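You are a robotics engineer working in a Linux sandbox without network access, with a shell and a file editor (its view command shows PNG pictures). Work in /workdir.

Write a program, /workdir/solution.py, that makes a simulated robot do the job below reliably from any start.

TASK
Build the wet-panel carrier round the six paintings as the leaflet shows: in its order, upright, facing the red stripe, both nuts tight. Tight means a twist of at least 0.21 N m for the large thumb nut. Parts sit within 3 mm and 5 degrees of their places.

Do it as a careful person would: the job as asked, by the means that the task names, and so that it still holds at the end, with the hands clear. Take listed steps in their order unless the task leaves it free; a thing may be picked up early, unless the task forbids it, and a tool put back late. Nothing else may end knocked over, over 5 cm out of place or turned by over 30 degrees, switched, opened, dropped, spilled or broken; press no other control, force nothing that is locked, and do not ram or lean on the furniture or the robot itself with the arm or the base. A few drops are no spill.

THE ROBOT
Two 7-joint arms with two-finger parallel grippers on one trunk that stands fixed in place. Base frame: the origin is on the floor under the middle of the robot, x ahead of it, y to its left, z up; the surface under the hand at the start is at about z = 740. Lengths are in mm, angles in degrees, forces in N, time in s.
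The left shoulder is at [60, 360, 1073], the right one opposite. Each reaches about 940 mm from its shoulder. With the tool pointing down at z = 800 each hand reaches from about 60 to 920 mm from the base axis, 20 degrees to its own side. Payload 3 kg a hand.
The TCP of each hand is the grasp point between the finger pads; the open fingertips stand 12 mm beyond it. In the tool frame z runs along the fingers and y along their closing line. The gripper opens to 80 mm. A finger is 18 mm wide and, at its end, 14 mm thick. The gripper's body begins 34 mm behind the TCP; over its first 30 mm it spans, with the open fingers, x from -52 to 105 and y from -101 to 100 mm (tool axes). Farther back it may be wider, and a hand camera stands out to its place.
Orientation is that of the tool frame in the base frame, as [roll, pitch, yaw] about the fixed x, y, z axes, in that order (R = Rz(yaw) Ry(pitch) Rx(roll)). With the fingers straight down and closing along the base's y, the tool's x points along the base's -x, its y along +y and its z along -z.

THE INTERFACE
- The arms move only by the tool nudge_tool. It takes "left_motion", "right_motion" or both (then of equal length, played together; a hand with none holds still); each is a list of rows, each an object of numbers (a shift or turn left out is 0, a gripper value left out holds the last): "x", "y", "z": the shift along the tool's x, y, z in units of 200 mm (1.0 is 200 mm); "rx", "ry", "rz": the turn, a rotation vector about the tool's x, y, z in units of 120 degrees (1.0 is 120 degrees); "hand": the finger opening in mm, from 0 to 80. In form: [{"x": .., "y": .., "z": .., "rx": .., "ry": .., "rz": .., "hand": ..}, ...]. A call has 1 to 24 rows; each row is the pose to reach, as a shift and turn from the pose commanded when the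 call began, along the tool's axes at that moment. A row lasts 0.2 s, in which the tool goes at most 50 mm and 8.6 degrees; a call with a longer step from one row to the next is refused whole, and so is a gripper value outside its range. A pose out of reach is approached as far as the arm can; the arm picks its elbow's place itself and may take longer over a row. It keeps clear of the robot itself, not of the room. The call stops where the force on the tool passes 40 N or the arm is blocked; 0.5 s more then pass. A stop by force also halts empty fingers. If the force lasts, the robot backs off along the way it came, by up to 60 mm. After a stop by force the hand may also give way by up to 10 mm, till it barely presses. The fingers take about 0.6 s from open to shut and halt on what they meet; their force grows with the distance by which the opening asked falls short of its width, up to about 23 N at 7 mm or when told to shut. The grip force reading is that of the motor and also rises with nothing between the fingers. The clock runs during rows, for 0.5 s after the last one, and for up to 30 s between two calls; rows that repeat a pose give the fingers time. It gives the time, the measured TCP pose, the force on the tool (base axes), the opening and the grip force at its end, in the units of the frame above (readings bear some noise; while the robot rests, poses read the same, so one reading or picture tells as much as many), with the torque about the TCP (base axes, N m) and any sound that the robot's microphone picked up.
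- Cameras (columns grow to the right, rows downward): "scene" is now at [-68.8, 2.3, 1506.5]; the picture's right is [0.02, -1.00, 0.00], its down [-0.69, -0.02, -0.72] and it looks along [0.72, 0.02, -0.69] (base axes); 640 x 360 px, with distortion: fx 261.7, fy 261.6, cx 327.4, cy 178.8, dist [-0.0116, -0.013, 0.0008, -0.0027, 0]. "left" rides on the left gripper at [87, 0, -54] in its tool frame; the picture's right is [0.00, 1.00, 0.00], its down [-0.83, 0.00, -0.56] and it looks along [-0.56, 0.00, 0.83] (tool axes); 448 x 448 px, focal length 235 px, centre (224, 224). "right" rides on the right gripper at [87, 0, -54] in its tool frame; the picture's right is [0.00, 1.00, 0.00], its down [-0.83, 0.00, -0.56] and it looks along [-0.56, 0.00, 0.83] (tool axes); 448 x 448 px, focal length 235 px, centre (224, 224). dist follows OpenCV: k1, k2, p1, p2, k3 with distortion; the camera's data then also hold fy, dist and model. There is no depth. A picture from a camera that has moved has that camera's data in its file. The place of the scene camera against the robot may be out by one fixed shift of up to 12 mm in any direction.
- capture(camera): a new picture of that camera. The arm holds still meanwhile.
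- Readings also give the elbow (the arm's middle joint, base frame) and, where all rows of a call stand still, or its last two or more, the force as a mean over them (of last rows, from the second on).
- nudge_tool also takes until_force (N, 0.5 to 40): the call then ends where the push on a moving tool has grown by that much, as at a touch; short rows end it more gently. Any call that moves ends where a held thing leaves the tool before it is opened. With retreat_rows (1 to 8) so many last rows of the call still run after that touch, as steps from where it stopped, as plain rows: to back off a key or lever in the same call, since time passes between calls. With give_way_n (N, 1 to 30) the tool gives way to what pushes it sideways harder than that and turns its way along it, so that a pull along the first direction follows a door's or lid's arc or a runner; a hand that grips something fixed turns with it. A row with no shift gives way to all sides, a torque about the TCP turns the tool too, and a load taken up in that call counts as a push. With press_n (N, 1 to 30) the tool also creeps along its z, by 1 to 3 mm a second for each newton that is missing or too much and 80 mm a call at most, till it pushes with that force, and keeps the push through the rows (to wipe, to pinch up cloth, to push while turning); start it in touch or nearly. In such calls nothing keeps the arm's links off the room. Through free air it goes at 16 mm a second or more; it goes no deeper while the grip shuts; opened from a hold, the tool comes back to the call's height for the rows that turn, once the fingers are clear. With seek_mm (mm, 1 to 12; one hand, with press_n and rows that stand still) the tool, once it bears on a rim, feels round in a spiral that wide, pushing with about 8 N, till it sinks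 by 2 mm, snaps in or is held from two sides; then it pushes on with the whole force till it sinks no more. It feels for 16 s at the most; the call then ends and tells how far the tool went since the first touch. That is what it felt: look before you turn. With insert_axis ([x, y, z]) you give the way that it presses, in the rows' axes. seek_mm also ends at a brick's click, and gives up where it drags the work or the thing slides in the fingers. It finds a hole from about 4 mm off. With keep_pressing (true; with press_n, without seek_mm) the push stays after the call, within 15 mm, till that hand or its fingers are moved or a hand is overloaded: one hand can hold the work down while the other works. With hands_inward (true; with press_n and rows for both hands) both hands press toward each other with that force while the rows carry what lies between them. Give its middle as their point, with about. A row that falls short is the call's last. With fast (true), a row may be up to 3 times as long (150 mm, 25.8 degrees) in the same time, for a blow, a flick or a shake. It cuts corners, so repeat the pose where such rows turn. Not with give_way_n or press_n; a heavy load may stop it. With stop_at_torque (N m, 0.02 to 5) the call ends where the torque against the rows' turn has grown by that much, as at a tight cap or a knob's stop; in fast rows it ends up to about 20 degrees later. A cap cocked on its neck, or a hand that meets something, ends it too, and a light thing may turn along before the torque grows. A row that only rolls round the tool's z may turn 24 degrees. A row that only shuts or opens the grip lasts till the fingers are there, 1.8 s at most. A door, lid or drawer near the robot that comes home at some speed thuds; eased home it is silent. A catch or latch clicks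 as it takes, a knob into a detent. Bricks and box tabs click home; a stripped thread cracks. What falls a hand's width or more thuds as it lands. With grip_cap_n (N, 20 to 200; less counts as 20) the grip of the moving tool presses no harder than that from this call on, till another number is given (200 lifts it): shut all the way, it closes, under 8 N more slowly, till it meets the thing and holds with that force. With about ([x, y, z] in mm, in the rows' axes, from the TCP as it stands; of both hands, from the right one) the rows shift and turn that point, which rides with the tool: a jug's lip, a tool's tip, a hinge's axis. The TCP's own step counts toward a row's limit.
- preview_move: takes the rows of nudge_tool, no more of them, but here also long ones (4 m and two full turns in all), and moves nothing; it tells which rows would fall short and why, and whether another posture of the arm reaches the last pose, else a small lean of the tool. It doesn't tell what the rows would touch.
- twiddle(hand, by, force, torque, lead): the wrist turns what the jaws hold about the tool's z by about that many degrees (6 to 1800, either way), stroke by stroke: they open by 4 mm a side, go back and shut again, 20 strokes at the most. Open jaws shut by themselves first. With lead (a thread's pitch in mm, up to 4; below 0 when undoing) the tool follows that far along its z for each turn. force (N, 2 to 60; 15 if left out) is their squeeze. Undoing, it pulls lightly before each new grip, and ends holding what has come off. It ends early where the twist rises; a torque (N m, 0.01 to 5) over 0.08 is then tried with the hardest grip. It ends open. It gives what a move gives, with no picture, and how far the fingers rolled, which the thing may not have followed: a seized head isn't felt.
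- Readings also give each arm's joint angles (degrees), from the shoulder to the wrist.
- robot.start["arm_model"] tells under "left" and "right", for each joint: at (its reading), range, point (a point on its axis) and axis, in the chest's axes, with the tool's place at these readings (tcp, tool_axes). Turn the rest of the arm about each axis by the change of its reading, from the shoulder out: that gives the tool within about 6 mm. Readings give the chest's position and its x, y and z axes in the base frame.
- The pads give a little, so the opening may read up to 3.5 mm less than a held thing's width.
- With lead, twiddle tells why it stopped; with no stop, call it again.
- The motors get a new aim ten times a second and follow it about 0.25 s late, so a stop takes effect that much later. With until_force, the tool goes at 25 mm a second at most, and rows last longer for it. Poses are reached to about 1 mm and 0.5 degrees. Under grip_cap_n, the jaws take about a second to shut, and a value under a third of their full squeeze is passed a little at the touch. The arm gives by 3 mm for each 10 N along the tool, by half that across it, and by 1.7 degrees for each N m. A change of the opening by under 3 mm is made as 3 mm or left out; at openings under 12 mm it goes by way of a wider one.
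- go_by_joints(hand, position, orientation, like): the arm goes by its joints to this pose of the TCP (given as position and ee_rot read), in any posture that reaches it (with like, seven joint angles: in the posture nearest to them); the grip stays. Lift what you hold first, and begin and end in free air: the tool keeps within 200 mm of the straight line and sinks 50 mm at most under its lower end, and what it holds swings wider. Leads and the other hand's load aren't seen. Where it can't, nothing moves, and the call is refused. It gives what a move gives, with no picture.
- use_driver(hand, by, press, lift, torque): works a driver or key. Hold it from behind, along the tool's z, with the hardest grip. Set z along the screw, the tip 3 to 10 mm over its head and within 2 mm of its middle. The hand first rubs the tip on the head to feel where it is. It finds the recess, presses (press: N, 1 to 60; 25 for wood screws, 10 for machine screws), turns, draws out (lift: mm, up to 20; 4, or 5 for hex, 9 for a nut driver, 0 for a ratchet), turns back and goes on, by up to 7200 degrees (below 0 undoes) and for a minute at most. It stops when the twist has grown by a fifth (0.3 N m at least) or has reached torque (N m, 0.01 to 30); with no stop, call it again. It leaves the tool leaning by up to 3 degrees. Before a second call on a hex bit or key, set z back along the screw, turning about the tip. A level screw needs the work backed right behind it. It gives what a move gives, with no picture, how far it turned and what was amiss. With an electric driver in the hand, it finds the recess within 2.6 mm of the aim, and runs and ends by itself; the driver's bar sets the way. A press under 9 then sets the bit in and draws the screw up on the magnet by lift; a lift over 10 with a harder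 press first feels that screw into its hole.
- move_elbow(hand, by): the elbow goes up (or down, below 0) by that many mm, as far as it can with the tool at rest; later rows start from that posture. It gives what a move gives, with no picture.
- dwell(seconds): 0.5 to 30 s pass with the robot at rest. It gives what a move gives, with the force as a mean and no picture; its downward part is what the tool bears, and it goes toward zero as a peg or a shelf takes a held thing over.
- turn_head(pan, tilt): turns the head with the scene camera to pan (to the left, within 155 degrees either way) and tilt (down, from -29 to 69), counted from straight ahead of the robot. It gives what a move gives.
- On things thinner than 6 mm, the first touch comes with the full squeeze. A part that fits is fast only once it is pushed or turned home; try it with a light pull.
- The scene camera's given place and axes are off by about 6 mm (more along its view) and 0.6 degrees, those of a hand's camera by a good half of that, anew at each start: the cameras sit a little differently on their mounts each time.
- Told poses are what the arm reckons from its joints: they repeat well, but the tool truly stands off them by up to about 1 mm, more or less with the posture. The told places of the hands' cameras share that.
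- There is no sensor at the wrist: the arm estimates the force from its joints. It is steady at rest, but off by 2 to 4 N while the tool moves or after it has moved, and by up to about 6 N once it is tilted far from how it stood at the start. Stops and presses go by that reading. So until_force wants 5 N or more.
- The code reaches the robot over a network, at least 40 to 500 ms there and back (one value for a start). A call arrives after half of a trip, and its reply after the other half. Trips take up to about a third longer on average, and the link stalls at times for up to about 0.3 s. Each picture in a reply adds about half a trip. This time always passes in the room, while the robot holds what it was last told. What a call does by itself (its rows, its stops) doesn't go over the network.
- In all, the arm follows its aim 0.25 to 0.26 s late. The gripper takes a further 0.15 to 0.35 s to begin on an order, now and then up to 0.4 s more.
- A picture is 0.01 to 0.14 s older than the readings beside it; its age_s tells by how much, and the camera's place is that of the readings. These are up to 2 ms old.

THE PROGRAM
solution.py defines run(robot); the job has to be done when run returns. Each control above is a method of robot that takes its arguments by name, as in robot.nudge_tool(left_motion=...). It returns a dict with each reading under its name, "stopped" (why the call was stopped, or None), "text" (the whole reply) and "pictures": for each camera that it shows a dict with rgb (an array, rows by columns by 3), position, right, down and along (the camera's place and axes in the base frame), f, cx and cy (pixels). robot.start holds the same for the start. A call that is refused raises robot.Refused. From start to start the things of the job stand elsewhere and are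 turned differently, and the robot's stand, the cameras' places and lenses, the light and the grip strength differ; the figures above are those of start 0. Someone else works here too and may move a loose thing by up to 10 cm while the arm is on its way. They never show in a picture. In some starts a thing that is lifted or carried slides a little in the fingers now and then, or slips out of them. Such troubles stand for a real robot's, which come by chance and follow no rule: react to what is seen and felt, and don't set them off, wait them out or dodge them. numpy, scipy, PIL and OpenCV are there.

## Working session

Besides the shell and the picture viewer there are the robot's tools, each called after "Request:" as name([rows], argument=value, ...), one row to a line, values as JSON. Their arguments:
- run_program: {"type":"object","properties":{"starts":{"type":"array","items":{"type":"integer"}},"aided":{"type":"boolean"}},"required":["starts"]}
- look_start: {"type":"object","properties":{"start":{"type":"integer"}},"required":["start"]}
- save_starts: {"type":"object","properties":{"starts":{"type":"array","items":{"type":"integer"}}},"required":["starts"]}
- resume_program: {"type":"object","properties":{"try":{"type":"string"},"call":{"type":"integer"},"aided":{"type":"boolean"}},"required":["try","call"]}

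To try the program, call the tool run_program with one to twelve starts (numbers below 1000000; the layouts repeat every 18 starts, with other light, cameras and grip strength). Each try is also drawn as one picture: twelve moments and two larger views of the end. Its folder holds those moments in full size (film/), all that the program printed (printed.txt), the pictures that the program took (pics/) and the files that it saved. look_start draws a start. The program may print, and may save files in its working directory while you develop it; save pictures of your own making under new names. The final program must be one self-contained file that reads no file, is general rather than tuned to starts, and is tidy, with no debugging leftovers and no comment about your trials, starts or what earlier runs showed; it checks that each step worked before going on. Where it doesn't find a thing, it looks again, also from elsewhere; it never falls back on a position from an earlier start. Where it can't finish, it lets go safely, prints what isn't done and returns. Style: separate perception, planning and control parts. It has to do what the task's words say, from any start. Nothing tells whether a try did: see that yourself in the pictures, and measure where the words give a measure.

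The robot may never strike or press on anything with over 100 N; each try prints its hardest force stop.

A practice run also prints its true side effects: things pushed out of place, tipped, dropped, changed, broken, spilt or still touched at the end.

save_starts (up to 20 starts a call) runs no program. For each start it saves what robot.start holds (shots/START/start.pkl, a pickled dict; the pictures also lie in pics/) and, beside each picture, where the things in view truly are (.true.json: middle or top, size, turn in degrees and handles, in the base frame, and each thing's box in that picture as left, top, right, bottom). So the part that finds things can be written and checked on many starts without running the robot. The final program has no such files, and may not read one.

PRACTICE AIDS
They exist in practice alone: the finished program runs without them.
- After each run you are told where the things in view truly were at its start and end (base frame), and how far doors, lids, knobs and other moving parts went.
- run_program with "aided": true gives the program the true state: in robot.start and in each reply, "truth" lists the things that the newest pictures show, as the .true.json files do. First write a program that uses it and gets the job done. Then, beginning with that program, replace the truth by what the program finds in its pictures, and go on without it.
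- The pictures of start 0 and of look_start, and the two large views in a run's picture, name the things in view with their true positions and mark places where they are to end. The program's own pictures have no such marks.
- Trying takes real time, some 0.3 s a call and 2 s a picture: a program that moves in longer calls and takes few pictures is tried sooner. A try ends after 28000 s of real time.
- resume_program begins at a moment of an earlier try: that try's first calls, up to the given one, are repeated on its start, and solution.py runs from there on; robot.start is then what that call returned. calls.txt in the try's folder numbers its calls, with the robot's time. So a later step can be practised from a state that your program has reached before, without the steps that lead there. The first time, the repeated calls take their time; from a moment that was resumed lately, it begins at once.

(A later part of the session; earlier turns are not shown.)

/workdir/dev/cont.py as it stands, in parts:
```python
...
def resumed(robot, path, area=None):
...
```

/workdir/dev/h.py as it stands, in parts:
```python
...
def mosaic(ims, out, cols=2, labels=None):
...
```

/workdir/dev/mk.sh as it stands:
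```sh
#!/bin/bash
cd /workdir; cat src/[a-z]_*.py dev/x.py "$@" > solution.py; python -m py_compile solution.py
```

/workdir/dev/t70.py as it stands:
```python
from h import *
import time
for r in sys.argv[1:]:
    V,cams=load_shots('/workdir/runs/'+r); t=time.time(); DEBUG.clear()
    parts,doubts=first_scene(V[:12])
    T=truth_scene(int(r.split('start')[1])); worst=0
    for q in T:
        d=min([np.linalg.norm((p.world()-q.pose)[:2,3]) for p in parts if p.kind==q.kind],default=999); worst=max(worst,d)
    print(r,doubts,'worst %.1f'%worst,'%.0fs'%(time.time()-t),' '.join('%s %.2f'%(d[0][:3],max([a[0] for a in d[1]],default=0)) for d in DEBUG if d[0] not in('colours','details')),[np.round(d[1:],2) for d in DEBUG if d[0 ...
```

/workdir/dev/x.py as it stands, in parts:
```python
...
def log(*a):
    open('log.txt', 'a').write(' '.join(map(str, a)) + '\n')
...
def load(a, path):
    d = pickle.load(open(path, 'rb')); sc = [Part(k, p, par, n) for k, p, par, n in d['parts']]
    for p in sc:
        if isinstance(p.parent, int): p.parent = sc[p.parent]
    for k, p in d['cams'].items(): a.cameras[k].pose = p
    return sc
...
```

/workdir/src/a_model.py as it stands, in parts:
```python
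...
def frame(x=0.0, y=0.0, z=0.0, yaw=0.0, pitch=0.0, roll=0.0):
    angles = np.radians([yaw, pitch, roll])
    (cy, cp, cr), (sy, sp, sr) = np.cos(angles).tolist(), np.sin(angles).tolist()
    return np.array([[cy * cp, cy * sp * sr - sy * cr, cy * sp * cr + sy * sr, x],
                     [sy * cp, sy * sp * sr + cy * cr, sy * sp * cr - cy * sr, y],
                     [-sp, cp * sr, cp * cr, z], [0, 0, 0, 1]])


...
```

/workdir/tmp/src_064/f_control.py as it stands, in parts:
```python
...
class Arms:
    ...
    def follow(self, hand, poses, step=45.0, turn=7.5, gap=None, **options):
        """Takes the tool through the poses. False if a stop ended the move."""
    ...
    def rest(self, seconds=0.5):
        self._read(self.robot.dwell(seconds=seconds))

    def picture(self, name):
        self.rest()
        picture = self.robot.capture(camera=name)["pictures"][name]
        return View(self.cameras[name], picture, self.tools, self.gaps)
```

```bash
cd /workdir/dev; cat y.py; cat cont.py; cat nofasten.py; cat n.sh; cat sh.py; cat ../src/b_vision.py
```

```text
# ---- notes for the whole job
job_run = run
HELDS = []
def true_of(part, tools=None, n=1):
    T = [t for s in SHOTS[-n:] for t in s[2].get('truth') or []]
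    if not T: return ''
    W = part.world(tools); lo, hi = part.shape.bounds; c = apply(W, (lo + hi) / 2)
    word = {'nut': 'nut', 'rack': 'slotted', 'stand': 'mortised'}.get(part.kind, part.kind)
    C = [t for t in T if word in t['name']]
    if not C: return 'T none'
    t = min(C, key=lambda t: np.linalg.norm(np.array(t['centre']) - c))
    return 'T d%s yaw %.1f tilt %s' % (np.round(np.array(t['centre']) - c, 1), wrap(t['yaw'] - yaw_of(W), 180), t['tilt'])
def note(tag, *a):
    r = lambda x, n=2: np.round(x, n)
    if tag == 'survey':
        log('N survey', a[0], ' '.join('%s %s' % (d[0], r(max([x[0] for x in d[1]], default=0))) if d[0] not in ('colours', 'details', 'follow', 'site', 'fallen', 'twins') else str([r(x) if not isinstance(x, str) else x for x in d[1:]]) if d[0] in ('details', 'follow') else '' for d in DEBUG)); DEBUG.clear()
        log('N   ', [(p.name, *r([*p.pose[:2, 3], yaw_of(p.pose)], 0).astype(int).tolist()) for p in a[1].parts if p.parent is None], [to_twist(c.pose) for c in a[1].arms.cameras.values()])
    elif tag == 'sight':
        p, before, V, b = a; log('N sight', p.name, 'base', r(p.base.shift_since(before[0])[[0, 1, 5]], 1), 'own', r(p.shift_since(before[1]), 1) if p is not p.base else '', r(support(V, b.parts, p)), true_of(p))
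    elif tag == 'loose':
        if a[1] < .45: log('N loose', a[0].name, r(a[1]))
    elif tag == 'held':
        p, g, ans, b = a; k = int(np.argmax([x[0] for x in ans])); keep = p.pose; p.pose = ans[k][2]
        HELDS.append((len(SHOTS) - 1, p.kind, g, [(q.kind, q.pose, b.parts.index(q.parent) if isinstance(q.parent, Part) else q.parent, q.name) for q in b.parts], {n: c.pose for n, c in b.arms.cameras.items()})); pickle.dump(HELDS, open('helds.pkl', 'wb'))
        log('N held' if k or ans[0][0] < .5 else 'N hold', p.name, 'k', k, r([ans[0][0], ans[k][0]]), r(to_twist(p.pose @ inverse(g))[[0, 2, 4]], 1), true_of(p, b.arms.tools)); p.pose = keep
    elif tag == 'over':
        p, base, before, V, b = a; log('N over', p.name, r(p.shift_since(before[0]), 1), r(support(V, b.parts, p)[0]), 'base', r(base.shift_since(before[1])[[0, 1, 5]], 1), true_of(p, b.arms.tools))
    elif tag == 'floor':
        f, pose, sh = a; d = f.shift_since(pose)[[0, 1, 5]]
        if sh < .55 or np.abs(d).max() > 1.5: log('N floor', r(d, 1), r(sh), true_of(f))
    elif tag == 'seat':
        log('N seat', a[0].name, [(float(r(s)), r(to_twist(inverse(a[1]) @ P)[[2, 4]], 1).tolist()) for s, P in a[2]])
    elif tag == 'confirm':
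        log('N confirm', a[0].name, r(a[1], 1), true_of(a[0]))
    elif tag == 'plan':
        log('N plan', None if a[0] is None else [(c.part.name, r([*(c.goal - c.part.pose)[:2, 3], wrap(yaw_of(c.goal) - yaw_of(c.part.pose))], 0).astype(int).tolist()) for c in a[0]]); DEBUG.clear()
    elif tag == 'choice':
        c, j = a; log('N == choice', c.part.name, c.hand, r(c.cost, 1), c.grip and (c.grip.end, c.grip.cost), 'call', j.arms.robot.n); dump(j.arms, j.parts, 'c%d' % j.arms.robot.n); pickle.dump(j.bench.area, open('area.pkl', 'wb')); pickle.dump(j.bench.front, open('front.pkl', 'wb'))
    elif tag == 'fallen':
        p, found, V, b = a; G = [d[1] for d in DEBUG if d[0] == 'fallen'][-1:] or [[]]; tw = [r(d[1]) for d in DEBUG if d[0] == 'twins'][-1:]; DEBUG[:] = [d for d in DEBUG if d[0] not in ('fallen', 'twins')]
        log('N fallen', p.name, found, 'views', len(V), p.parent and p.parent.kind, r(middle_of(p), 0), 'tilt %.0f' % tilt_of(p.world()), [(round(g.gain), float(r(g.share))) for g in G[0][:2]], tw, true_of(p, n=len(V)))
    elif tag == 'rescue':
        p, plan, j = a; dump(j.arms, j.parts, 'c%d' % j.arms.robot.n); pickle.dump(j.bench.front, open('front.pkl', 'wb'))
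        log('N == rescue', 'call', j.arms.robot.n, type(plan).__name__, plan and (plan.part.name if isinstance(plan, Chore) else (plan.hand, desc(plan.spot)) if isinstance(plan, Carry) else (plan.hand, len(plan.poses), r(apply(plan.poses[-1] @ inverse(plan.poses[0]), middle_of(p)), 0), r(yaw_of(plan.poses[-1] @ inverse(plan.poses[0])), 0))))
    elif tag == 'level':
        log('N level', a[0].name, r(a[1], 1))
    elif tag == 'nutfit':
        n, V, b = a; log('N nutfit', r(n.pose[2, 3], 1), r(support(V, b.parts, n)), true_of(n))
    elif tag == 'stroke':
        log('N stroke', a[0], a[1][2])
    elif tag == 'trouble':
        import traceback; log('N !!!! trouble', a[0], [f.name for f in traceback.extract_tb(a[0].__traceback__)][1:])
    else: log('N', tag, *[x.name if isinstance(x, Part) else r(x, 1) if isinstance(x, (float, np.ndarray)) else x for x in a])
def run(robot):
    try: job_run(Spy(robot))
    finally: save_shots()
# continue the job from a dumped state: STATE is set by the file that follows
def resumed(robot, path, area=None):
    job = Job(robot); job.bench.parts = load(job.arms, path); job.prepared = True
    import os
    f = os.path.dirname(path) + '/area.pkl'
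    job.bench.area = pickle.load(open(f, 'rb')) if os.path.exists(f) else np.array(area, float)
    f = os.path.dirname(path) + '/front.pkl'
    job.bench.front = pickle.load(open(f, 'rb')) if os.path.exists(f) else job.bench.area[0][0] - 17
    for rack in of_kind(job.parts, 'rack'): job.homes[rack] = rack.pose
    return job
def run(robot): run_test(robot)
def _nf(self): self.tight = {1, 2}
Job.fasten = _nf
Job.ATTEMPTS = 12
#!/bin/bash
# notes of run $1 (start $2), optional grep pattern $3
f=$(ls -d /workdir/runs/$(printf %03d $1)_start$2* | tail -1)
grep '^N' $f/log.txt | sed -e 's/^N //' -e 's/  */ /g' -e 's/np.float64//g' -e 's/\[ /[/g' -e 's/ \]/]/g' | grep -E "${3:-.}"
from h import *
# sh.py run start shots...   (raw pictures)
run=sorted(glob.glob(f'/workdir/runs/{int(sys.argv[1]):03d}_start{sys.argv[2]}*'))[-1]
S=pickle.load(open(run+'/shots.pkl','rb')); want=sys.argv[3:]
pick=[s for s in S if s[0] in want] if '-' not in want[0] else [s for s in S if int(want[0].split('-')[0])<=int(s[0])<=int(want[0].split('-')[1])]
mosaic([np.array(s[2]['pictures'][s[1]]['rgb'])[::-1,::-1] for s in pick],'/workdir/tmp/m1.png',3,[s[0]+s[1] for s in pick])


# =====================================================================================
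# Perception: fitting poses to edges
# =====================================================================================

class Camera(Posed):
    """A camera's told place on its hand, and what has been learnt about how it really sits, as a pose in that frame."""

    def __init__(self, name, mount=CAMERA_MOUNT):
        self.name, self.mount, self.pose = name, mount, np.eye(4)


class View(Posed):
    """One picture, with the state of both hands at its time."""

    def __init__(self, camera, picture, tools, gaps):
        self.camera, self.tools, self.gaps = camera, dict(tools), dict(gaps)
        self.focal = np.array([picture["f"], picture.get("fy", picture["f"])], float)
        self.centre = np.array([picture["cx"], picture["cy"]], float) - 0.5
        rgb = np.asarray(picture["rgb"])
        if "dist" in picture:
            matrix = np.array([[self.focal[0], 0, self.centre[0]], [0, self.focal[1], self.centre[1]], [0, 0, 1]])
            rgb = cv2.undistort(rgb, matrix, np.asarray(picture["dist"], float))
        self.rgb = rgb.astype(np.float32)
        self.size = np.array(rgb.shape[1::-1])
        self.told = camera_pose(picture)
        self.pose = np.eye(4)
        self.free = np.ones(rgb.shape[:2], bool)
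        if camera.name in HANDS:
            self.tools[camera.name] = self.told @ inverse(camera.mount)
            self._mask_fingers()

    @property
    def eye(self):
        """The camera's pose: as told, with the mount's correction and this picture's own."""
        return self.told @ self.camera.pose @ self.pose

    def project(self, points, eye=None):
        local = apply(inverse(self.eye if eye is None else eye), points)
        depth = np.maximum(local[..., 2], 1.0)
        return local[..., :2] / depth[..., None] * self.focal + self.centre, depth

    def shows(self, pixels, margin=3):
        inside = ((pixels >= margin) & (pixels < self.size - 1 - margin)).all(-1)
        index = np.where(inside[..., None], np.round(pixels), 0).astype(int)
        return inside & self.free[index[..., 1], index[..., 0]]

    def sample(self, pixels, image=None):
        flat = np.asarray(pixels, np.float32).reshape(len(pixels), -1, 2)
        values = cv2.remap(self.rgb if image is None else image, flat[..., 0], flat[..., 1], cv2.INTER_LINEAR,
                           borderMode=cv2.BORDER_REPLICATE)
        return values.reshape(pixels.shape[:-1] + values.shape[2:])

    def _mask_fingers(self):
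        mask = np.zeros(self.free.shape, np.uint8)
        for box in finger_boxes(self.gaps[self.camera.name]):
            pixels, _ = self.project(box_corners(box), self.camera.mount @ self.camera.pose)
            cv2.fillConvexPoly(mask, cv2.convexHull(np.round(pixels).astype(np.int32)), 1)
        mask[-40:] = 1
        self.free = cv2.dilate(mask, np.ones((7, 7), np.uint8)) == 0


def camera_pose(picture):
    pose = np.eye(4)
    pose[:3, :3] = Rotation.from_matrix(np.column_stack([picture[k] for k in ("right", "down", "along")])).as_matrix()
    pose[:3, 3] = picture["position"]
    return pose


def told_mount(tool, picture):
    """Where a picture puts its camera on the tool. About a millimetre off the usual place is the readings' own error."""
    offset = (inverse(tool @ CAMERA_MOUNT) @ camera_pose(picture))[:3, 3]
    return CAMERA_MOUNT @ frame(*offset * (np.abs(offset) > 1.2))


def box_corners(box):
    return np.array(list(itertools.product(*box.T)))


def hidden(points, view, parts):
    """Which of the points lie behind a part or behind the other hand."""
    solids = [(part.world(view.tools), part.shape.boxes) for part in parts]
    solids += [(view.tools[hand], np.concatenate([finger_boxes(view.gaps[hand]), PALM_BOXES]))
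               for hand in HANDS if hand != view.camera.name]
    blocked = np.zeros(len(points), bool)
    for pose, boxes in solids:
        back = inverse(pose)
        start = apply(back, points)
        ray = apply(back, view.eye[:3, 3]) - start
        ray[np.abs(ray) < 1e-6] = 1e-6
        hull = np.array([[boxes[:, 0].min(0), boxes[:, 1].max(0)]])
        near = np.flatnonzero(crosses(start, ray, hull) & ~blocked)
        blocked[near] = crosses(start[near], ray[near], boxes + [[0.15], [-0.15]])
    return blocked


def crosses(start, ray, boxes):
    ends = (boxes[None] - start[:, None, None]) / ray[:, None, None]
    enter, leave = ends.min(2).max(2), ends.max(2).min(2)
    return ((enter < leave) & (leave > 0) & (enter < 1)).any(1)


class Edges:
    """The pieces of edge that a view should show, and the contrast found across each of them."""

    STEP = 0.5

    def __init__(self, view, parts, scene, reach):
        self.view, self.parts = view, parts
        eye = view.eye[:3, 3]
        columns = []
        for index, part in enumerate(parts):
            pose, pieces = part.world(view.tools), part.shape.pieces
            middle, along = apply(pose, pieces[:, :3]), pieces[:, 3:6] @ pose[:3, :3].T
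            middle += pieces[:, 10:] * unit(np.cross(along, eye - middle) + 1e-9)
            columns.append(np.c_[middle, along * pieces[:, 6:7], pieces[:, 7:10] @ pose[:3, :3].T,
                                 apply(inverse(pose), middle), np.full(len(pieces), index)])
        table = np.vstack(columns)
        pixel, depth = view.project(table[:, :3])
        span = view.project(table[:, :3] + table[:, 3:6] / 2)[0] - view.project(table[:, :3] - table[:, 3:6] / 2)[0]
        length = np.linalg.norm(span, axis=1)
        keep = np.flatnonzero((depth > 25) & (length > 1.5) & view.shows(pixel - span * 0.4) & view.shows(pixel + span * 0.4))
        for shift in (-0.3, 0.3):
            keep = keep[~hidden(table[keep, :3] + shift * table[keep, 3:6], view, scene)]
        table, self.pixel, span, length = table[keep], pixel[keep], span[keep], length[keep]
        self.local, self.owner = table[:, 9:12], table[:, 12].astype(int)
        self.normal = span[:, ::-1] * [1, -1] / length[:, None]
        self.offsets = np.arange(-reach, reach + 0.1, self.STEP)
        self.weight = np.minimum(length / 8, 1.0)
        self.contrast = np.zeros((len(keep), len(self.offsets)))
        if len(keep):
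            self.weight *= np.where(self._crowded(), 0.15, 1.0)
            darker = ((view.project(table[:, :3] + table[:, 6:9])[0] - self.pixel) * self.normal).sum(1)
            self.contrast = self._contrast(span, np.sign(np.round(darker, 2)))

    def _crowded(self):
        """Pieces that run so close beside another that the two blur into one."""
        first, second = cKDTree(self.pixel).query_pairs(9.0, output_type="ndarray").T
        across = np.abs(((self.pixel[first] - self.pixel[second]) * self.normal[first]).sum(1))
        close = (np.abs((self.normal[first] * self.normal[second]).sum(1)) > 0.95) & (across < 2.6) & (across > 0.15)
        crowded = np.zeros(len(self.pixel), bool)
        crowded[first[close]] = crowded[second[close]] = True
        return crowded

    def _contrast(self, span, darker):
        offsets = np.arange(self.offsets[0] - 2.5, self.offsets[-1] + 2.6, self.STEP)
        grid = (self.pixel[:, None, None] + offsets[None, :, None, None] * self.normal[:, None, None]
                + np.linspace(-0.38, 0.38, 7)[None, None, :, None] * span[:, None, None])
        profile = self.view.sample(grid).mean(2)
        slope = gaussian_filter1d(profile, 0.6 / self.STEP, axis=1, order=1)[:, 5:-5] / self.STEP
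        light, warm, green = np.moveaxis(slope @ OPPONENT, -1, 0)
        contrast = np.sqrt(light ** 2 + warm ** 2 + green ** 2)
        contrast *= np.where(light * darker[:, None] > 0, 0.2, 1.0)
        return contrast * np.sqrt(150 / (profile.mean((1, 2))[:, None] + 25))

    def misfit(self):
        """Where the pieces are now expected, as offsets from where they were looked for, and in the room."""
        points = np.zeros_like(self.local)
        for index, part in enumerate(self.parts):
            mine = self.owner == index
            points[mine] = apply(part.world(self.view.tools), self.local[mine])
        return ((self.view.project(points)[0] - self.pixel) * self.normal).sum(1), points

    def jacobian(self, points, item):
        """Change of those offsets with a twist of a part, a camera's mount or a view."""
        view, eye = self.view, self.view.eye
        local = apply(inverse(eye), points)
        scaled = self.normal * view.focal / local[:, 2:]
        gradient = np.c_[scaled, -(scaled * local[:, :2]).sum(1) / local[:, 2]] @ eye[:3, :3].T
        if isinstance(item, Part):
            pose = view.tools[item.parent] @ pads(item.pose) if item.held else item.world(view.tools)
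            gradient *= np.array([part.rides_on(item) for part in self.parts])[self.owner][:, None]
        else:
            pose = eye
            gradient *= -float(item is view or item is view.camera)
        return np.c_[gradient @ pose[:3, :3], np.radians(np.cross(points - pose[:3, 3], gradient)) @ pose[:3, :3]]

    def nearest(self, expected, tolerance):
        """Offset and sureness of the edge in the picture that best answers each piece."""
        contrast = self.contrast
        peak = (contrast[:, 1:-1] >= contrast[:, :-2]) & (contrast[:, 1:-1] > contrast[:, 2:])
        closeness = np.exp(-0.5 * ((self.offsets[1:-1] - expected[:, None]) / tolerance) ** 2)
        best = np.argmax(peak * np.sqrt(contrast[:, 1:-1]) * sureness(contrast[:, 1:-1]) * closeness, axis=1) + 1
        rows = np.arange(len(best))
        before, at, after = (contrast[rows, best + k] for k in (-1, 0, 1))
        fine = np.clip(0.5 * (after - before) / np.maximum(2 * at - before - after, 1e-6), -0.5, 0.5)
        return self.offsets[best] + fine * self.STEP, sureness(at) * peak[rows, best - 1]


OPPONENT = np.array([[0.33, 0.8, 0.6], [0.34, 0.0, -1.2], [0.33, -0.8, 0.6]], np.float32)


def sureness(contrast):
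    return contrast ** 2 / (contrast ** 2 + 25.0)


def moving_parts(scene, items):
    return [part for part in scene if any(part.rides_on(item) for item in items)]


def search(views, scene, part, spans, steps):
    """Moves the part to the best pose on a grid of twists in its own frame."""
    axes = [np.arange(-round(span / step), round(span / step) + 1) * step if span else [0.0]
            for span, step in zip(spans, steps)]
    twists = np.array(list(itertools.product(*axes)), np.float32)
    total = np.zeros(len(twists))
    for view in views:
        probe = Edges(view, moving_parts(scene, [part]), scene, 1)
        if not len(probe.pixel):
            continue
        rates = np.abs(probe.jacobian(probe.misfit()[1], part))
        edges = Edges(view, probe.parts, scene, int(np.clip(np.percentile(rates @ spans, 90) + 2, 4, 45)))
        rates = edges.jacobian(edges.misfit()[1], part).astype(np.float32) / edges.STEP
        blur = max(np.median(np.abs(rates) @ (np.array(steps) * (np.array(spans) > 0))) * 0.25, 0.7)
        answer = gaussian_filter1d(sureness(edges.contrast / 1.5), blur, axis=1)
        answer = (answer - answer.mean(1, keepdims=True)) * edges.weight[:, None]
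        answer[:, [0, -1]] = 0
        last = answer.shape[1] - 1
        for piece, rate in zip(answer, rates):
            total += piece[np.clip(twists @ rate + (last / 2 + 0.5), 0, last).astype(int)]
    part.shift(twists[np.argmax(total - 1e-6 * np.abs(twists).sum(1))].astype(float))


def refine(views, scene, freedoms, steady=(), tolerances=(2.0, 1.0, 0.7)):
    """Fits poses to the edges. freedoms gives, for each part, camera or view, how far its six values may be off.

    Parts in steady are taken as known and help to place the cameras.
    Returns the standard error left in each of those values.
    """
    items = list(freedoms)
    parts = moving_parts(scene, [item for item in items if isinstance(item, Part)] + list(steady))
    starts = [item.pose for item in items]
    spread = np.concatenate([freedoms[item] for item in items]).astype(float)
    loose = spread > 0
    prior = 1 / spread[loose] ** 2
    for tolerance in tolerances:
        all_edges = [Edges(view, parts, scene, int(2.5 * tolerance + 2)) for view in views]
        for _ in range(3):
            matrix = np.diag(prior)
            vector = -prior * np.concatenate([item.shift_since(start) for start, item in zip(starts, items)])[loose]
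            for edges in all_edges:
                if not len(edges.pixel):
                    continue
                expected, points = edges.misfit()
                found, sure = edges.nearest(expected, tolerance * 1.5)
                error = found - expected
                weight = edges.weight * sure / (1 + (error / (0.7 * tolerance)) ** 2) ** 2 / 0.5 ** 2
                rates = np.hstack([edges.jacobian(points, item) for item in items])[:, loose]
                matrix += rates.T @ (rates * weight[:, None])
                vector += rates.T @ (weight * error)
            step = np.zeros(len(spread))
            step[loose] = np.linalg.solve(matrix, vector)
            for item, twist in zip(items, step.reshape(-1, 6)):
                item.shift(twist)
    errors = np.zeros(len(spread))
    errors[loose] = np.sqrt(np.diag(np.linalg.inv(matrix)))
    return dict(zip(items, errors.reshape(-1, 6)))


def support(views, scene, *parts):
    """The share of the parts' edges that the views bear out, and how many pieces of edge they should show."""
    agreed = expected = 0.0
    for view in views:
        edges = Edges(view, parts, scene, 3)
        if len(edges.pixel):
            found, sure = edges.nearest(np.zeros(len(edges.pixel)), 1.0)
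            agreed += (edges.weight * np.minimum(1.4 * sure, 1) * np.exp(-0.5 * (found / 0.8) ** 2)).sum()
            expected += edges.weight.sum()
    return agreed / max(expected, 1.0), expected


def evidence(views, scene, *parts):
    """How many more of the parts' pieces of edge the views bear out than belie."""
    share, amount = support(views, scene, *parts)
    return (2 * share - 1) * amount


def search_along(views, scene, part):
    """Fits a long part that may also have been moved along its length."""
    start, answers = part.pose, []
    for shift in range(-108, 109, 12):
        part.pose = start @ frame(x=shift)
        search(views, scene, part, (7, 5, 0, 0, 0, 3), (0.7, 1, 1, 1, 1, 0.6))
        refine(views, scene, {part: (2, 2, 0, 0, 0, 2)}, tolerances=(1.5, 1.0))
        answers.append((evidence(views, scene, part) - 4 * (shift != 0), part.pose))
    part.pose = max(answers, key=lambda answer: answer[0])[1]
```

```bash
cd /workdir/dev; (python t70.py $(cd ../runs; ls -d 033_start* 034_start* | tr '\n' ' ') > ../tmp/t70.txt 2>&1 &) ; ./n.sh 64 196 "nut|trouble|fallen" | cut -c1-260 | head -60; cat x.py | head -90
```

```text
survey [] floor 0.89 rack 0.78 rack 0.67 handle 0.84 bar 0.81 stand 0.86 stand 0.78 nut 0.78 nut 0.75 [np.float32(0.4), np.float32(0.72)] leaflet 0.74
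 [('floor', 633, 45, 61), ('rack', 522, 301, -81), ('rack', 563, -196, -91), ('handle', 358, 224, 75), ('bar', 383, -154, 107), ('stand', 661, 485, -111), ('stand', 573, -381, 102), ('nut', 421, -309, 0), ('nut', 536, -313, 0), ('leaflet', 873, 0, -89)] [array
== choice nut right 0.3 (60, 0) call 494
sight nut base [0.6 0. 0.] own [0.81 20.82] T d[-0.1 -0.7 0.] yaw 87.0 tilt 0
hold nut k 0 [0.95 0.95] [0.3 0. 0.3] T d[0.5 -0.3 -0.1] yaw 86.8 tilt 0
hold nut k 0 [0.91 0.91] [0.4 0.1 0.2] T d[0.3 -1. 0.1] yaw 82.6 tilt 0
over nut [0.2 0. 0. -0. 0.2 0.] 0.91 base [-0.2 -0. -0.] T d[0.1 -1. 0.] yaw 82.6 tilt 0
nut 0 0.4 0.4
hold nut k 0 [0.9 0.9] [0.3 0.1 0.2] T d[-0.1 -0.1 -0.3] yaw 82.6 tilt 0
over nut [0.3 0. 0.2 -0. 0.2 -0.] 0.91 base [-0. -0. 0.] T d[-0.1 -0.1 -0.2] yaw 82.6 tilt 0
nutmiss [0.1 0.1 0.2] 0.1
== choice nut left 0.4 (0, 0) call 519
sight nut base [-0.5 -0.4 0.] own [0.84 21.41] T d[1. 0.6 0.] yaw 59.0 tilt 0
hold nut k 0 [0.96 0.96] [0.8 0.5 0.1] T d[2.1 -0.2 0.6] yaw 58.8 tilt 0
!!!! trouble the left hand was stopped on its way ['assemble', 'start_nut', 'reach', 'travel', 'move']
fallen nut True views 12 None [419. -335. 743.] tilt 0 [(15, 0.75), (15, 0.75)] [] T d[-0.1 -0. 3.5] yaw -66.0 tilt 180
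survey [] ['floor', (0.72)] ['rack', (0.89)] ['rack', (0.84)] ['stand', (0.92)] ['stand', (0.89)] ['nut', (0.19)] nut 0.52 ['located', (0.56), (30.04)]
 [('floor', 633, 45, 60), ('rack', 522, 301, -81), ('rack', 563, -196, -91), ('stand', 661, 485, -111), ('stand', 573, -381, 102), ('nut', 419, -335, 0), ('leaflet', 873, 0, -89)] [array([-1.94, -1.51, 3.17, -0.35, -0.02, -0.22]), array([-1.08, -0.62, -2.95, -
== choice nut left 6.1 (45, 5) call 586
sight nut base [-1.3 -0.5 0.] own [0.83 21.37] T d[1.2 0.5 3.5] yaw -66.0 tilt 180
hold nut k 0 [0.74 0.74] [0.6 0.2 -0.4] T d[1.9 0.9 4.] yaw -66.0 tilt 180
!!!! trouble the left hand was stopped on its way ['assemble', 'start_nut', 'reach', 'travel', 'move']
fallen nut False views 12 None [418. -336. 743.] tilt 0 [(1, 0.54), (1, 0.52)] [] 
survey ['nut'] ['floor', (0.72)] ['rack', (0.89)] ['rack', (0.86)] ['stand', (0.92)] ['stand', (0.9)] ['nut', (0.12)] nut 0.52 ['located', (0.56), (30.32)]
 [('floor', 633, 45, 60), ('rack', 522, 301, -81), ('rack', 563, -196, -91), ('stand', 661, 485, -111), ('stand', 573, -381, 102), ('nut', 418, -336, 0), ('leaflet', 873, 0, -89)] [array([-1.94, -1.51, 3.17, -0.35, -0.02, -0.22]), array([-1.08, -0.62, -2.95, -
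survey [] ['floor', (0.73)] ['rack', (0.89)] ['rack', (0.84)] ['stand', (0.92)] ['stand', (0.88)] ['nut', (0.12)] nut 0.59 ['located', (0.61), (55.89)]
 [('floor', 633, 45, 61), ('rack', 522, 301, -81), ('rack', 563, -196, -91), ('stand', 661, 485, -111), ('stand', 573, -381, 102), ('nut', 448, -392, 0), ('leaflet', 873, 0, -89)] [array([-1.94, -1.51, 3.17, -0.35, -0.02, -0.22]), array([-1.08, -0.62, -2.95, -
== choice nut right 1.9 (0, 0) call 704
sight nut base [-2.6 -0.4 0.] own [0.7 20.33] 
held nut k 1 [0.38 0.64] [-0.4 2.9 0.3] T d[1.4 -0.2 2.7] yaw -58.2 tilt 180
!!!! trouble the right hand was stopped on its way ['assemble', 'start_nut', 'reach', 'travel', 'swing']
fallen nut False views 12 None [446. -393. 747.] tilt 0 [(7, 0.79), (7, 0.79)] [] T d[187.3 149.8 20.] yaw 53.0 tilt 180
survey ['nut'] ['floor', (0.72)] ['rack', (0.88)] ['rack', (0.84)] ['stand', (0.92)] ['stand', (0.89)] ['nut', (0.29)] nut 0.48 ['located', (0.62), (6.32)]
 [('floor', 633, 45, 60), ('rack', 522, 301, -81), ('rack', 563, -196, -91), ('stand', 661, 485, -111), ('stand', 573, -381, 102), ('nut', 446, -393, 0), ('leaflet', 873, 0, -89)] [array([-1.94, -1.51, 3.17, -0.35, -0.02, -0.22]), array([-1.08, -0.62, -2.95, -
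fallen nut True views 24 None [634. -243. 764.] tilt 0 [(16, 0.81), (16, 0.81)] [] T d[-1. -0.1 2.7] yaw 53.0 tilt 180
survey [] ['floor', (0.74)] ['rack', (0.89)] ['rack', (0.82)] ['stand', (0.92)] ['stand', (0.88)] ['nut', (0.29)] nut 0.44 ['located', (0.52), (9.92)]
 [('floor', 633, 45, 60), ('rack', 522, 301, -81), ('rack', 563, -196, -91), ('stand', 661, 485, -111), ('stand', 573, -381, 102), ('nut', 634, -243, 0), ('leaflet', 873, 0, -89)] [array([-1.94, -1.51, 3.17, -0.35, -0.02, -0.22]), array([-1.08, -0.62, -2.95, -
== choice nut right 10.5 (165, 5) call 822
sight nut base [1.1 -0.3 0.] own [0.77 20.79] T d[-2.1 0.2 2.7] yaw 53.0 tilt 180
hold nut k 0 [0.75 0.75] [0. -0. -0.8] T d[-1.6 0.4 2.9] yaw 53.1 tilt 180
hold nut k 0 [0.68 0.68] [0.1 0. 0.3] T d[-0.9 -1.4 2.8] yaw 56.5 tilt 180
over nut [0.1 0. 0. -0. 0.1 -0.] 0.67 base [0.6 0.2 0.2] T d[-0.8 -1.4 2.8] yaw 56.5 tilt 180
nut 0 7.4 9.5
hold nut k 0 [0.59 0.59] [-0.3 0.1 0.6] T d[-2.9 -3. 0.2] yaw 57.5 tilt 180
over nut [-0.1 -0. 0. 0. 0.2 -0.] 0.56 base [0.1 -0.2 0.] T d[-3. -3.1 0.1] yaw 57.5 tilt 180
nut 1 9.2 -6.5
hold nut k 0 [0.63 0.63] [-0.3 0. 0.3] T d[-2.5 -3.8 0.5] yaw 57.5 tilt 180
over nut [-0. -0. 0. 0. 0. -0.] 0.59 base [0.2 -0.2 0.] T d[-2.7 -3.9 0.6] yaw 57.5 tilt 180
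nutmiss [4. -1.4 -6.6] 0.4
!!!! trouble a nut has gone down beside its rod ['assemble', 'start_nut']
held nut k 9 [0.55 0.57] [-15.5 14.5 8.5] T d[9.8 -2.9 14.8] yaw 57.8 tilt 180
hold nut k 0 [0.63 0.63] [0.2 0.1 0.5] T d[11.9 -4. 12.7] yaw 57.9 tilt 172
held nut k 8 [0.43 0.6] [16.2 -11.1 -8.1] T d[-2.4 0.6 2.2] yaw 57.8 tilt 172
lowered nut 11.0 8.0
hold nut k 0 [0.7 0.7] [0.4 0.3 -0.5] T d[-2.7 0.4 1.1] yaw 58.0 tilt 180
hold nut k 0 [0.65 0.65] [0.5 0.3 -0.3] T d[-2.8 0.3 1.8] yaw 58.0 tilt 180
lowered nut 1.3 0.2
survey [] ['floor', (0.74)] ['rack', (0.87)] ['rack', (0.83)] ['stand', (0.92)] ['stand', (0.88)] ['nut', (0.79)]
 [('floor', 633, 45, 61), ('rack', 522, 301, -81), ('rack', 563, -196, -91), ('stand', 661, 485, -111), ('stand', 573, -381, 102), ('nut', 634, -243, 0), ('leaflet', 873, 0, -89)] [array([-1.94, -1.51, 3.17, -0.35, -0.02, -0.22]), array([-1.08, -0.62, -2.95, -
== choice nut right 10.6 (0, 5) call 937
# ---- development harness (never part of the final file)
import pickle, time
np.set_printoptions(precision=2, suppress=True, linewidth=200)
SHOTS = []
def log(*a):
    open('log.txt', 'a').write(' '.join(map(str, a)) + '\n')
def desc(T):
    e = Rotation.from_matrix(T[:3, :3]).as_euler('xyz', degrees=True)
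    return '(%.2f %.2f %.2f | yaw %.2f p %.2f r %.2f)' % (*T[:3, 3], e[2], e[1], e[0])
class Spy:
    def __init__(s, robot): s.r = robot; s.start = robot.start; 'arm_model' in s.start or s.start.update(arm_model=pickle.load(open('/workdir/shots/3/start.pkl', 'rb'))['arm_model']); s.Refused = robot.Refused; s.n = 0; s.last = robot.start; s.start['pictures'] = {**{h: dict(zip(('right', 'down', 'along', 'position'), (frame(*s.start[h + '_position'], *s.start[h + '_ee_rot'][::-1]) @ CAMERA_MOUNT)[:3].T)) for h in HANDS}, **(s.start.get('pictures') or {})}
    def __getattr__(s, name):
        f = getattr(s.r, name)
        def call(**kw):
            s.n += 1
            try: rep = f(**kw)
            except s.Refused as e: log('  #%d REFUSED' % s.n, name, e); raise
            if name == 'capture':
                rep['readings'] = {k: v for k, v in s.last.items() if k not in ('pictures', 'truth', 'text', 'arm_model')}
                SHOTS.append((str(s.n), kw['camera'], rep)); log('  #%d capture %s shot %d' % (s.n, kw['camera'], len(SHOTS) - 1))
            elif name != 'preview_move':
                s.last = rep
                if name != 'dwell':
                    h = kw.get('hand') or ('left' if 'left_motion' in kw else 'right')
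                    log('  #%d %s %s' % (s.n, name[:5], h[0]), len(kw.get(h + '_motion', [])), {k: (np.round(v) if k == 'like' else v) for k, v in kw.items() if 'motion' not in k and k not in ('hand', 'position', 'orientation')} or '', rep[h + '_position'], rep[h + '_ee_rot'], 'F', rep[h + '_contact_force'], 'M', rep[h + '_moment'], 'gap', rep[h + '_finger_gap'], 'q', np.round(rep[h + '_joint angles']).astype(int), 't', rep['t'], rep['stopped'] or '')
                    extra = [l for l in rep['text'].split('\n') if not l.startswith(('t:', 'left_', 'right_', 'chest', 'head', 'left j', 'right j', 'truth', 'stops so far'))]
                    if extra: log('     ', ' | '.join(extra)[:500])
            return rep
        return call
def save_shots(): pickle.dump(SHOTS, open('shots.pkl', 'wb'))
def truth_scene(start):
    import sys; sys.path.insert(0, '/workdir/dev')
    from truth import things
    T = things(start % 18)
    kinds = {'carrier floor': 'floor', 'grooved end wall': 'wall', 'plywood guard': 'guard', 'landscape painting': 'painting', 'clamping bar': 'bar', 'carrying handle': 'handle', 'large thumb nut': 'nut'}
    out = []
    for t in T:
        if t['name'] not in kinds: continue
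        k = kinds[t['name']]
        z = t['foot_top_z'][0] + (TENON if k == 'wall' else 0)
        p = Part(k, frame(t['centre'][0], t['centre'][1], z, t['yaw'])); out.append(p)
        if k == 'wall': out.append(Part('stand', frame(t['centre'][0], t['centre'][1], TABLE, t['yaw'])))
        if k == 'guard': out.append(Part('rack', p.pose @ frame(0, -SLOT_Y[0], -SLOT_FLOOR)))
    return out
def survey(a, start):
    sc = truth_scene(start); V = []
    for h in HANDS: a.move(h, raised(a.tools[h], 1080 - a.tools[h][2, 3]), PARK[h])
    for h in HANDS:
        s = SIDE[h]
        for x, y, z, yaw, pitch in ((480, 520, 1100, -10, -10), (600, 330, 1080, -70, -10), (620, 130, 1100, -30, -20), (600, 130, 1080, 60, -10)):
            a.move(h, tool_pose(x, y * s + 50, z, yaw * s, pitch)); V.append(a.picture(h))
        a.move(h, PARK[h])
    fr = {p: (3, 3, 0, 0, 0, 2) for p in sc}; fr.update({a.cameras[h]: (3, 3, 3, .4, .4, .4) for h in HANDS})
    refine(V, sc, fr, tolerances=(4, 3, 2, 1))
    fr.update({v: VIEW_SLACK for v in V}); refine(V, sc, fr, tolerances=(1, .7))
    for h in HANDS: log(h, to_twist(a.cameras[h].pose))
    return sc
def dump(a, sc, name):
    idx = {p: i for i, p in enumerate(sc)}
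    pickle.dump(dict(parts=[(p.kind, p.pose, idx.get(p.parent, p.parent) if p.parent is not None else None, p.name) for p in sc], cams={k: c.pose for k, c in a.cameras.items()}), open(name + '.pkl', 'wb'))
    log('=== dump', name, 'at call', a.robot.n)
def load(a, path):
    d = pickle.load(open(path, 'rb')); sc = [Part(k, p, par, n) for k, p, par, n in d['parts']]
    for p in sc:
        if isinstance(p.parent, int): p.parent = sc[p.parent]
    for k, p in d['cams'].items(): a.cameras[k].pose = p
    return sc
def run_test(robot):
    try: test(Spy(robot))
    finally: save_shots()
def kind(sc, k, key=lambda p: -p.pose[1, 3]): return sorted([p for p in sc if p.kind == k], key=key)
```

```bash
cd /workdir/dev; grep -nE "capture|^N (sight|hold|held) nut" ../runs/064_start196/log.txt | grep -B1 -E "N (sight|hold|held) nut" | cut -c1-110 | head -50
```

```text
614:  #499 capture right shot 90
615:N sight nut base [0.6 0.  0. ] own  [ 0.81 20.82] T d[-0.1 -0.7  0. ] yaw 87.0 tilt 0
620:  #505 capture right shot 91
621:N hold nut k 0 [0.95 0.95] [0.3 0.  0.3] T d[ 0.5 -0.3 -0.1] yaw 86.8 tilt 0
626:  #511 capture right shot 92
627:N hold nut k 0 [0.91 0.91] [0.4 0.1 0.2] T d[ 0.3 -1.   0.1] yaw 82.6 tilt 0
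635:  #517 capture right shot 93
636:N hold nut k 0 [0.9 0.9] [0.3 0.1 0.2] T d[-0.1 -0.1 -0.3] yaw 82.6 tilt 0
648:  #526 capture left shot 94
649:N sight nut base [-0.5 -0.4  0. ] own  [ 0.84 21.41] T d[1.  0.6 0. ] yaw 59.0 tilt 0
654:  #532 capture left shot 95
655:N hold nut k 0 [0.96 0.96] [0.8 0.5 0.1] T d[ 2.1 -0.2  0.6] yaw 58.8 tilt 0
--
709:  #592 capture left shot 108
710:N sight nut base [-1.3 -0.5  0. ] own  [ 0.83 21.37] T d[1.2 0.5 3.5] yaw -66.0 tilt 180
715:  #598 capture left shot 109
716:N hold nut k 0 [0.74 0.74] [ 0.6  0.2 -0.4] T d[1.9 0.9 4. ] yaw -66.0 tilt 180
--
810:  #708 capture right shot 134
811:N sight nut base [-2.6 -0.4  0. ] own  [ 0.7  20.33] 
816:  #714 capture right shot 135
817:N held nut k 1 [0.38 0.64] [-0.4  2.9  0.3] T d[ 1.4 -0.2  2.7] yaw -58.2 tilt 180
--
914:  #826 capture right shot 160
915:N sight nut base [ 1.1 -0.3  0. ] own  [ 0.77 20.79] T d[-2.1  0.2  2.7] yaw 53.0 tilt 180
920:  #832 capture right shot 161
921:N hold nut k 0 [0.75 0.75] [ 0.  -0.  -0.8] T d[-1.6  0.4  2.9] yaw 53.1 tilt 180
926:  #838 capture right shot 162
927:N hold nut k 0 [0.68 0.68] [0.1 0.  0.3] T d[-0.9 -1.4  2.8] yaw 56.5 tilt 180
942:  #850 capture right shot 163
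943:N hold nut k 0 [0.59 0.59] [-0.3  0.1  0.6] T d[-2.9 -3.   0.2] yaw 57.5 tilt 180
957:  #860 capture right shot 164
958:N hold nut k 0 [0.63 0.63] [-0.3  0.   0.3] T d[-2.5 -3.8  0.5] yaw 57.5 tilt 180
967:  #867 capture right shot 165
968:N held nut k 9 [0.55 0.57] [-15.5  14.5   8.5] T d[ 9.8 -2.9 14.8] yaw 57.8 tilt 180
970:  #870 capture right shot 166
971:N hold nut k 0 [0.63 0.63] [0.2 0.1 0.5] T d[11.9 -4.  12.7] yaw 57.9 tilt 172
974:  #874 capture right shot 167
975:N held nut k 8 [0.43 0.6 ] [ 16.2 -11.1  -8.1] T d[-2.4  0.6  2.2] yaw 57.8 tilt 172
979:  #878 capture right shot 168
980:N hold nut k 0 [0.7 0.7] [ 0.4  0.3 -0.5] T d[-2.7  0.4  1.1] yaw 58.0 tilt 180
983:  #882 capture right shot 169
984:N hold nut k 0 [0.65 0.65] [ 0.5  0.3 -0.3] T d[-2.8  0.3  1.8] yaw 58.0 tilt 180
--
1035:  #941 capture right shot 182
1036:N sight nut base [-1.  -0.4  0. ] own  [ 0.68 21.67] T d[0.4 0.3 2.7] yaw 58.0 tilt 180
1041:  #947 capture right shot 183
1042:N hold nut k 0 [0.72 0.72] [0.7 0.3 0.3] T d[ 1.2 -0.9  2.8] yaw 58.0 tilt 180
1047:  #953 capture right shot 184
1048:N hold nut k 0 [0.75 0.75] [0.9 0.3 0.2] T d[-1.8 -1.1  2. ] yaw 57.6 tilt 180
```

```bash
cd /workdir/dev; cat > t130.py <<'E'
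from h import *
S=pickle.load(open('/workdir/runs/064_start196/shots.pkl','rb'))
ims=[]
for tag in ('526','532','592','598','826','832'):
    s=next(s for s in S if s[0]==tag); im=np.array(s[2]['pictures'][s[1]]['rgb'])[::-1,::-1]
    y0=60 if tag in('526','592','826') else 110
    y0=150 if tag in('526','592','826') else 90
    ims.append(cv2.resize(im[y0:y0+150,149:299],None,fx=2.6,fy=2.6,interpolation=cv2.INTER_CUBIC))
mosaic(ims,'/workdir/tmp/m1.png',3)
E
python t130.py
```

```text
(no output)
```

View /workdir/tmp/m1.png

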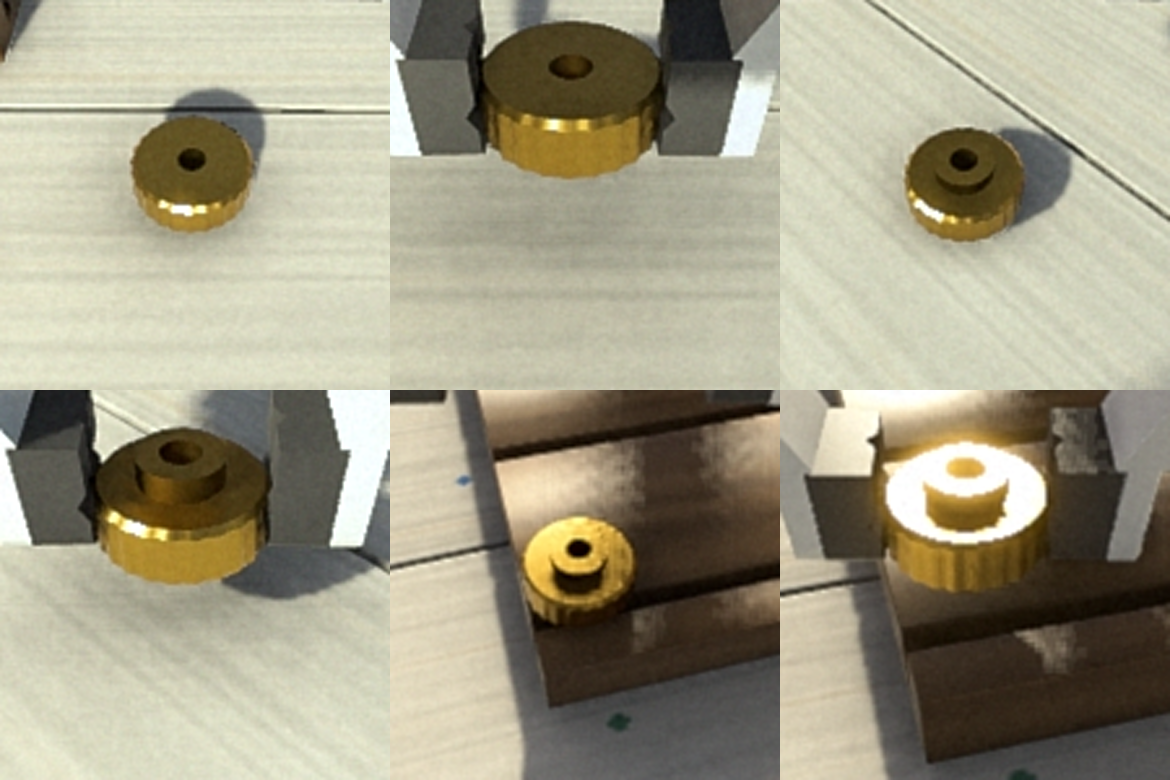

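```bash
cd /workdir/dev; grep -nE -B7 "fingers met something" ../runs/064_start200/log.txt | cut -c1-330 | sed -n 1,26p; cat ../tmp/t70.txt | cut -c1-200
```

```text
355-=== dump c362 at call 362
356-N == rescue call 362 Carry ('left', '(528.25 -159.91 749.00 | yaw -150.00 p 0.00 r 0.00)')
357-  #363 nudge l 1  [527.7, 79.7, 907.6] [179.8, 3.8, -18.1] F [1.2, 0.3, -1.3] M [-0.04, 0.12, 0.02] gap 79.8 q [  29   14    2  125    1   44 -168] t 827.8 
358-  #364 go_by l 0 {'like': array([ -6.,  11.,   0., 162., 104.,  88., -83.])} [410.1, 198.6, 908.4] [-90.1, -0.1, -159.9] F [4.4, 3.8, 0.3] M [0.0, 0.02, -0.97] gap 79.8 q [ -4  11  -3 162 104  89 -83] t 831.5 
359-  #365 nudge l 4  [409.4, 197.6, 747.6] [-90.1, -0.1, -160.1] F [4.2, 4.9, 1.6] M [0.19, -0.06, -1.02] gap 28.6 q [  -7   47    0  144  102   92 -100] t 833.8 
360-  #366 nudge l 17 {'until_force': 9.0} [417.2, 176.6, 747.4] [-90.1, -0.1, -159.9] F [2.5, 4.6, 2.5] M [0.3, 0.2, -0.85] gap 28.6 q [  -6   47    2  143  106   91 -100] t 836.8 stopped in row 10 (left hand): the force on the tool changed by as much as was asked; the commanded pose now lies on the row's line, as far along as 
361-      stopped in row 10 (left hand): the force on the tool changed by as much as was asked; the commanded pose now lies on the row's line, as far along as the tool got
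362:N !!!! trouble the fingers met something at the wall ['recover', 'carry']
--
423-=== dump c438 at call 438
424-N == rescue call 438 Carry ('left', '(528.25 -159.91 749.00 | yaw -150.00 p 0.00 r 0.00)')
425-  #439 nudge l 1  [534.8, 78.0, 908.1] [-180.0, 3.8, -18.0] F [2.5, 0.1, -1.1] M [-0.21, 0.26, -0.04] gap 79.8 q [  28   15    3  124    0   45 -168] t 1013.2 
426-  #440 go_by l 0 {'like': array([ -6.,  11.,   0., 162., 104.,  88., -83.])} [410.3, 198.3, 908.3] [-90.2, 0.0, -160.2] F [4.3, 4.0, -0.2] M [0.04, -0.08, -1.04] gap 79.8 q [ -5  11  -1 162 104  88 -83] t 1016.8 
427-  #441 nudge l 4  [410.7, 198.0, 747.6] [-89.8, -0.1, -160.2] F [3.9, 4.9, 1.2] M [0.19, 0.15, -0.98] gap 28.8 q [  -6   48   -1  143  102   93 -100] t 1018.6 
428-  #442 nudge l 17 {'until_force': 9.0} [417.8, 173.5, 747.3] [-90.2, -0.3, -159.2] F [1.7, 3.8, 1.4] M [0.25, 0.16, -0.91] gap 28.8 q [  -5   47    2  143  107   92 -100] t 1022.0 stopped in row 11 (left hand): the force on the tool changed by as much as was asked; the commanded pose now lies on the row's line, as far along 
429-      stopped in row 11 (left hand): the force on the tool changed by as much as was asked; the commanded pose now lies on the row's line, as far along as the tool got
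430:N !!!! trouble the fingers met something at the wall ['recover', 'carry']
--
491-=== dump c514 at call 514
492-N == rescue call 514 Carry ('left', '(528.25 -159.91 749.00 | yaw -150.00 p 0.00 r 0.00)')
493-  #515 nudge l 1  [535.3, 78.5, 908.3] [-179.9, 3.8, -17.9] F [1.8, 1.4, -2.2] M [-0.16, 0.02, -0.08] gap 79.8 q [  28   15    2  124    0   45 -168] t 1193.1 
494-  #516 go_by l 0 {'like': array([ -6.,  11.,   0., 162., 104.,  88., -83.])} [410.6, 198.2, 908.3] [-89.9, -0.1, -160.1] F [3.8, 4.0, -0.3] M [-0.05, -0.01, -0.99] gap 79.8 q [ -5  11  -1 162 104  89 -83] t 1196.9 
495-  #517 nudge l 4  [409.8, 198.1, 747.8] [-89.9, -0.1, -160.0] F [4.2, 3.8, 0.4] M [0.18, -0.03, -1.09] gap 28.8 q [  -6   47   -1  144  103   93 -100] t 1199.3 
496-  #518 nudge l 17 {'until_force': 9.0} [417.8, 172.3, 747.3] [-90.2, -0.3, -159.3] F [0.7, 5.6, 0.9] M [0.29, 0.04, -0.83] gap 28.8 q [  -5   47    2  143  107   91 -100] t 1202.8 stopped in row 12 (left hand): the force on the tool changed by as much as was asked; the commanded pose now lies on the row's line, as far along 
497-      stopped in row 12 (left hand): the force on the tool changed by as much as was asked; the commanded pose now lies on the row's line, as far along as the tool got
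498:N !!!! trouble the fingers met something at the wall ['recover', 'carry']
033_start0 [] worst 2.2 48s flo 0.84 rac 0.75 rac 0.67 han 0.78 bar 0.83 sta 0.82 sta 0.76 nut 0.76 nut 0.72 lea 0.57 [array([0.4 , 0.55], dtype=float32)]
033_start1 [] worst 1.8 35s flo 0.84 rac 0.77 rac 0.74 han 0.87 bar 0.89 sta 0.80 sta 0.79 nut 0.78 nut 0.73 lea 0.81 [array([0.47, 0.72], dtype=float32)]
```

```bash
cd /workdir/dev; grep -nE "^N fallen wall" ../runs/064_start200/log.txt | cut -c1-200 | sed -n 3,9p; cat > e70.py <<'E'
def test(robot):
    job = resumed(robot, '/workdir/runs/064_start200/c362.pkl'); a = job.arms
    start = a.aims['left']
    a.picture('left')
    for k in range(1, 11):
        ok = a.follow('left', [start @ frame(z=5 * k)], step=2.5, until_force=15.0)
        a.rest(); log('   rest', a.reply['left_contact_force'], a.reply['left_moment'])
        if k in (4, 6, 8) or not ok: a.picture('left')
        if not ok: break
E
./mk.sh dev/y.py dev/cont.py dev/e70.py
```

```text
261:N fallen wall True views 4 None [714. 118. 763.] tilt 90 [(605, 0.84), (605, 0.84)] [] T d[-1.2  0.2 -0.4] yaw 65.4 tilt 90
297:N fallen wall True views 4 None [612.  91. 763.] tilt 90 [(666, 0.87), (608, 0.83)] [] T d[-1.4  0.2 -0.5] yaw -76.4 tilt 90
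330:N fallen wall True views 4 None [502.  92. 748.] tilt 90 [(646, 0.88), (575, 0.84)] [] T d[-2.   0.7 -0. ] yaw -80.9 tilt 90
354:N fallen wall True views 4 None [481.  96. 748.] tilt 90 [(703, 0.89), (618, 0.85)] [] T d[-1.5  0.5 -0. ] yaw -75.3 tilt 90
405:N fallen wall True views 12 None [480.  96. 748.] tilt 90 [(594, 0.94), (594, 0.94)] [] T d[-1.3  0.8 -0. ] yaw 8.4 tilt 90
422:N fallen wall True views 4 None [481.  96. 748.] tilt 90 [(661, 0.86), (661, 0.86)] [] T d[-1.6  0.7 -0. ] yaw -81.2 tilt 90
473:N fallen wall True views 12 None [480.  96. 748.] tilt 90 [(574, 0.93), (574, 0.93)] [] T d[-1.3  0.8 -0. ] yaw 12.1 tilt 90
```

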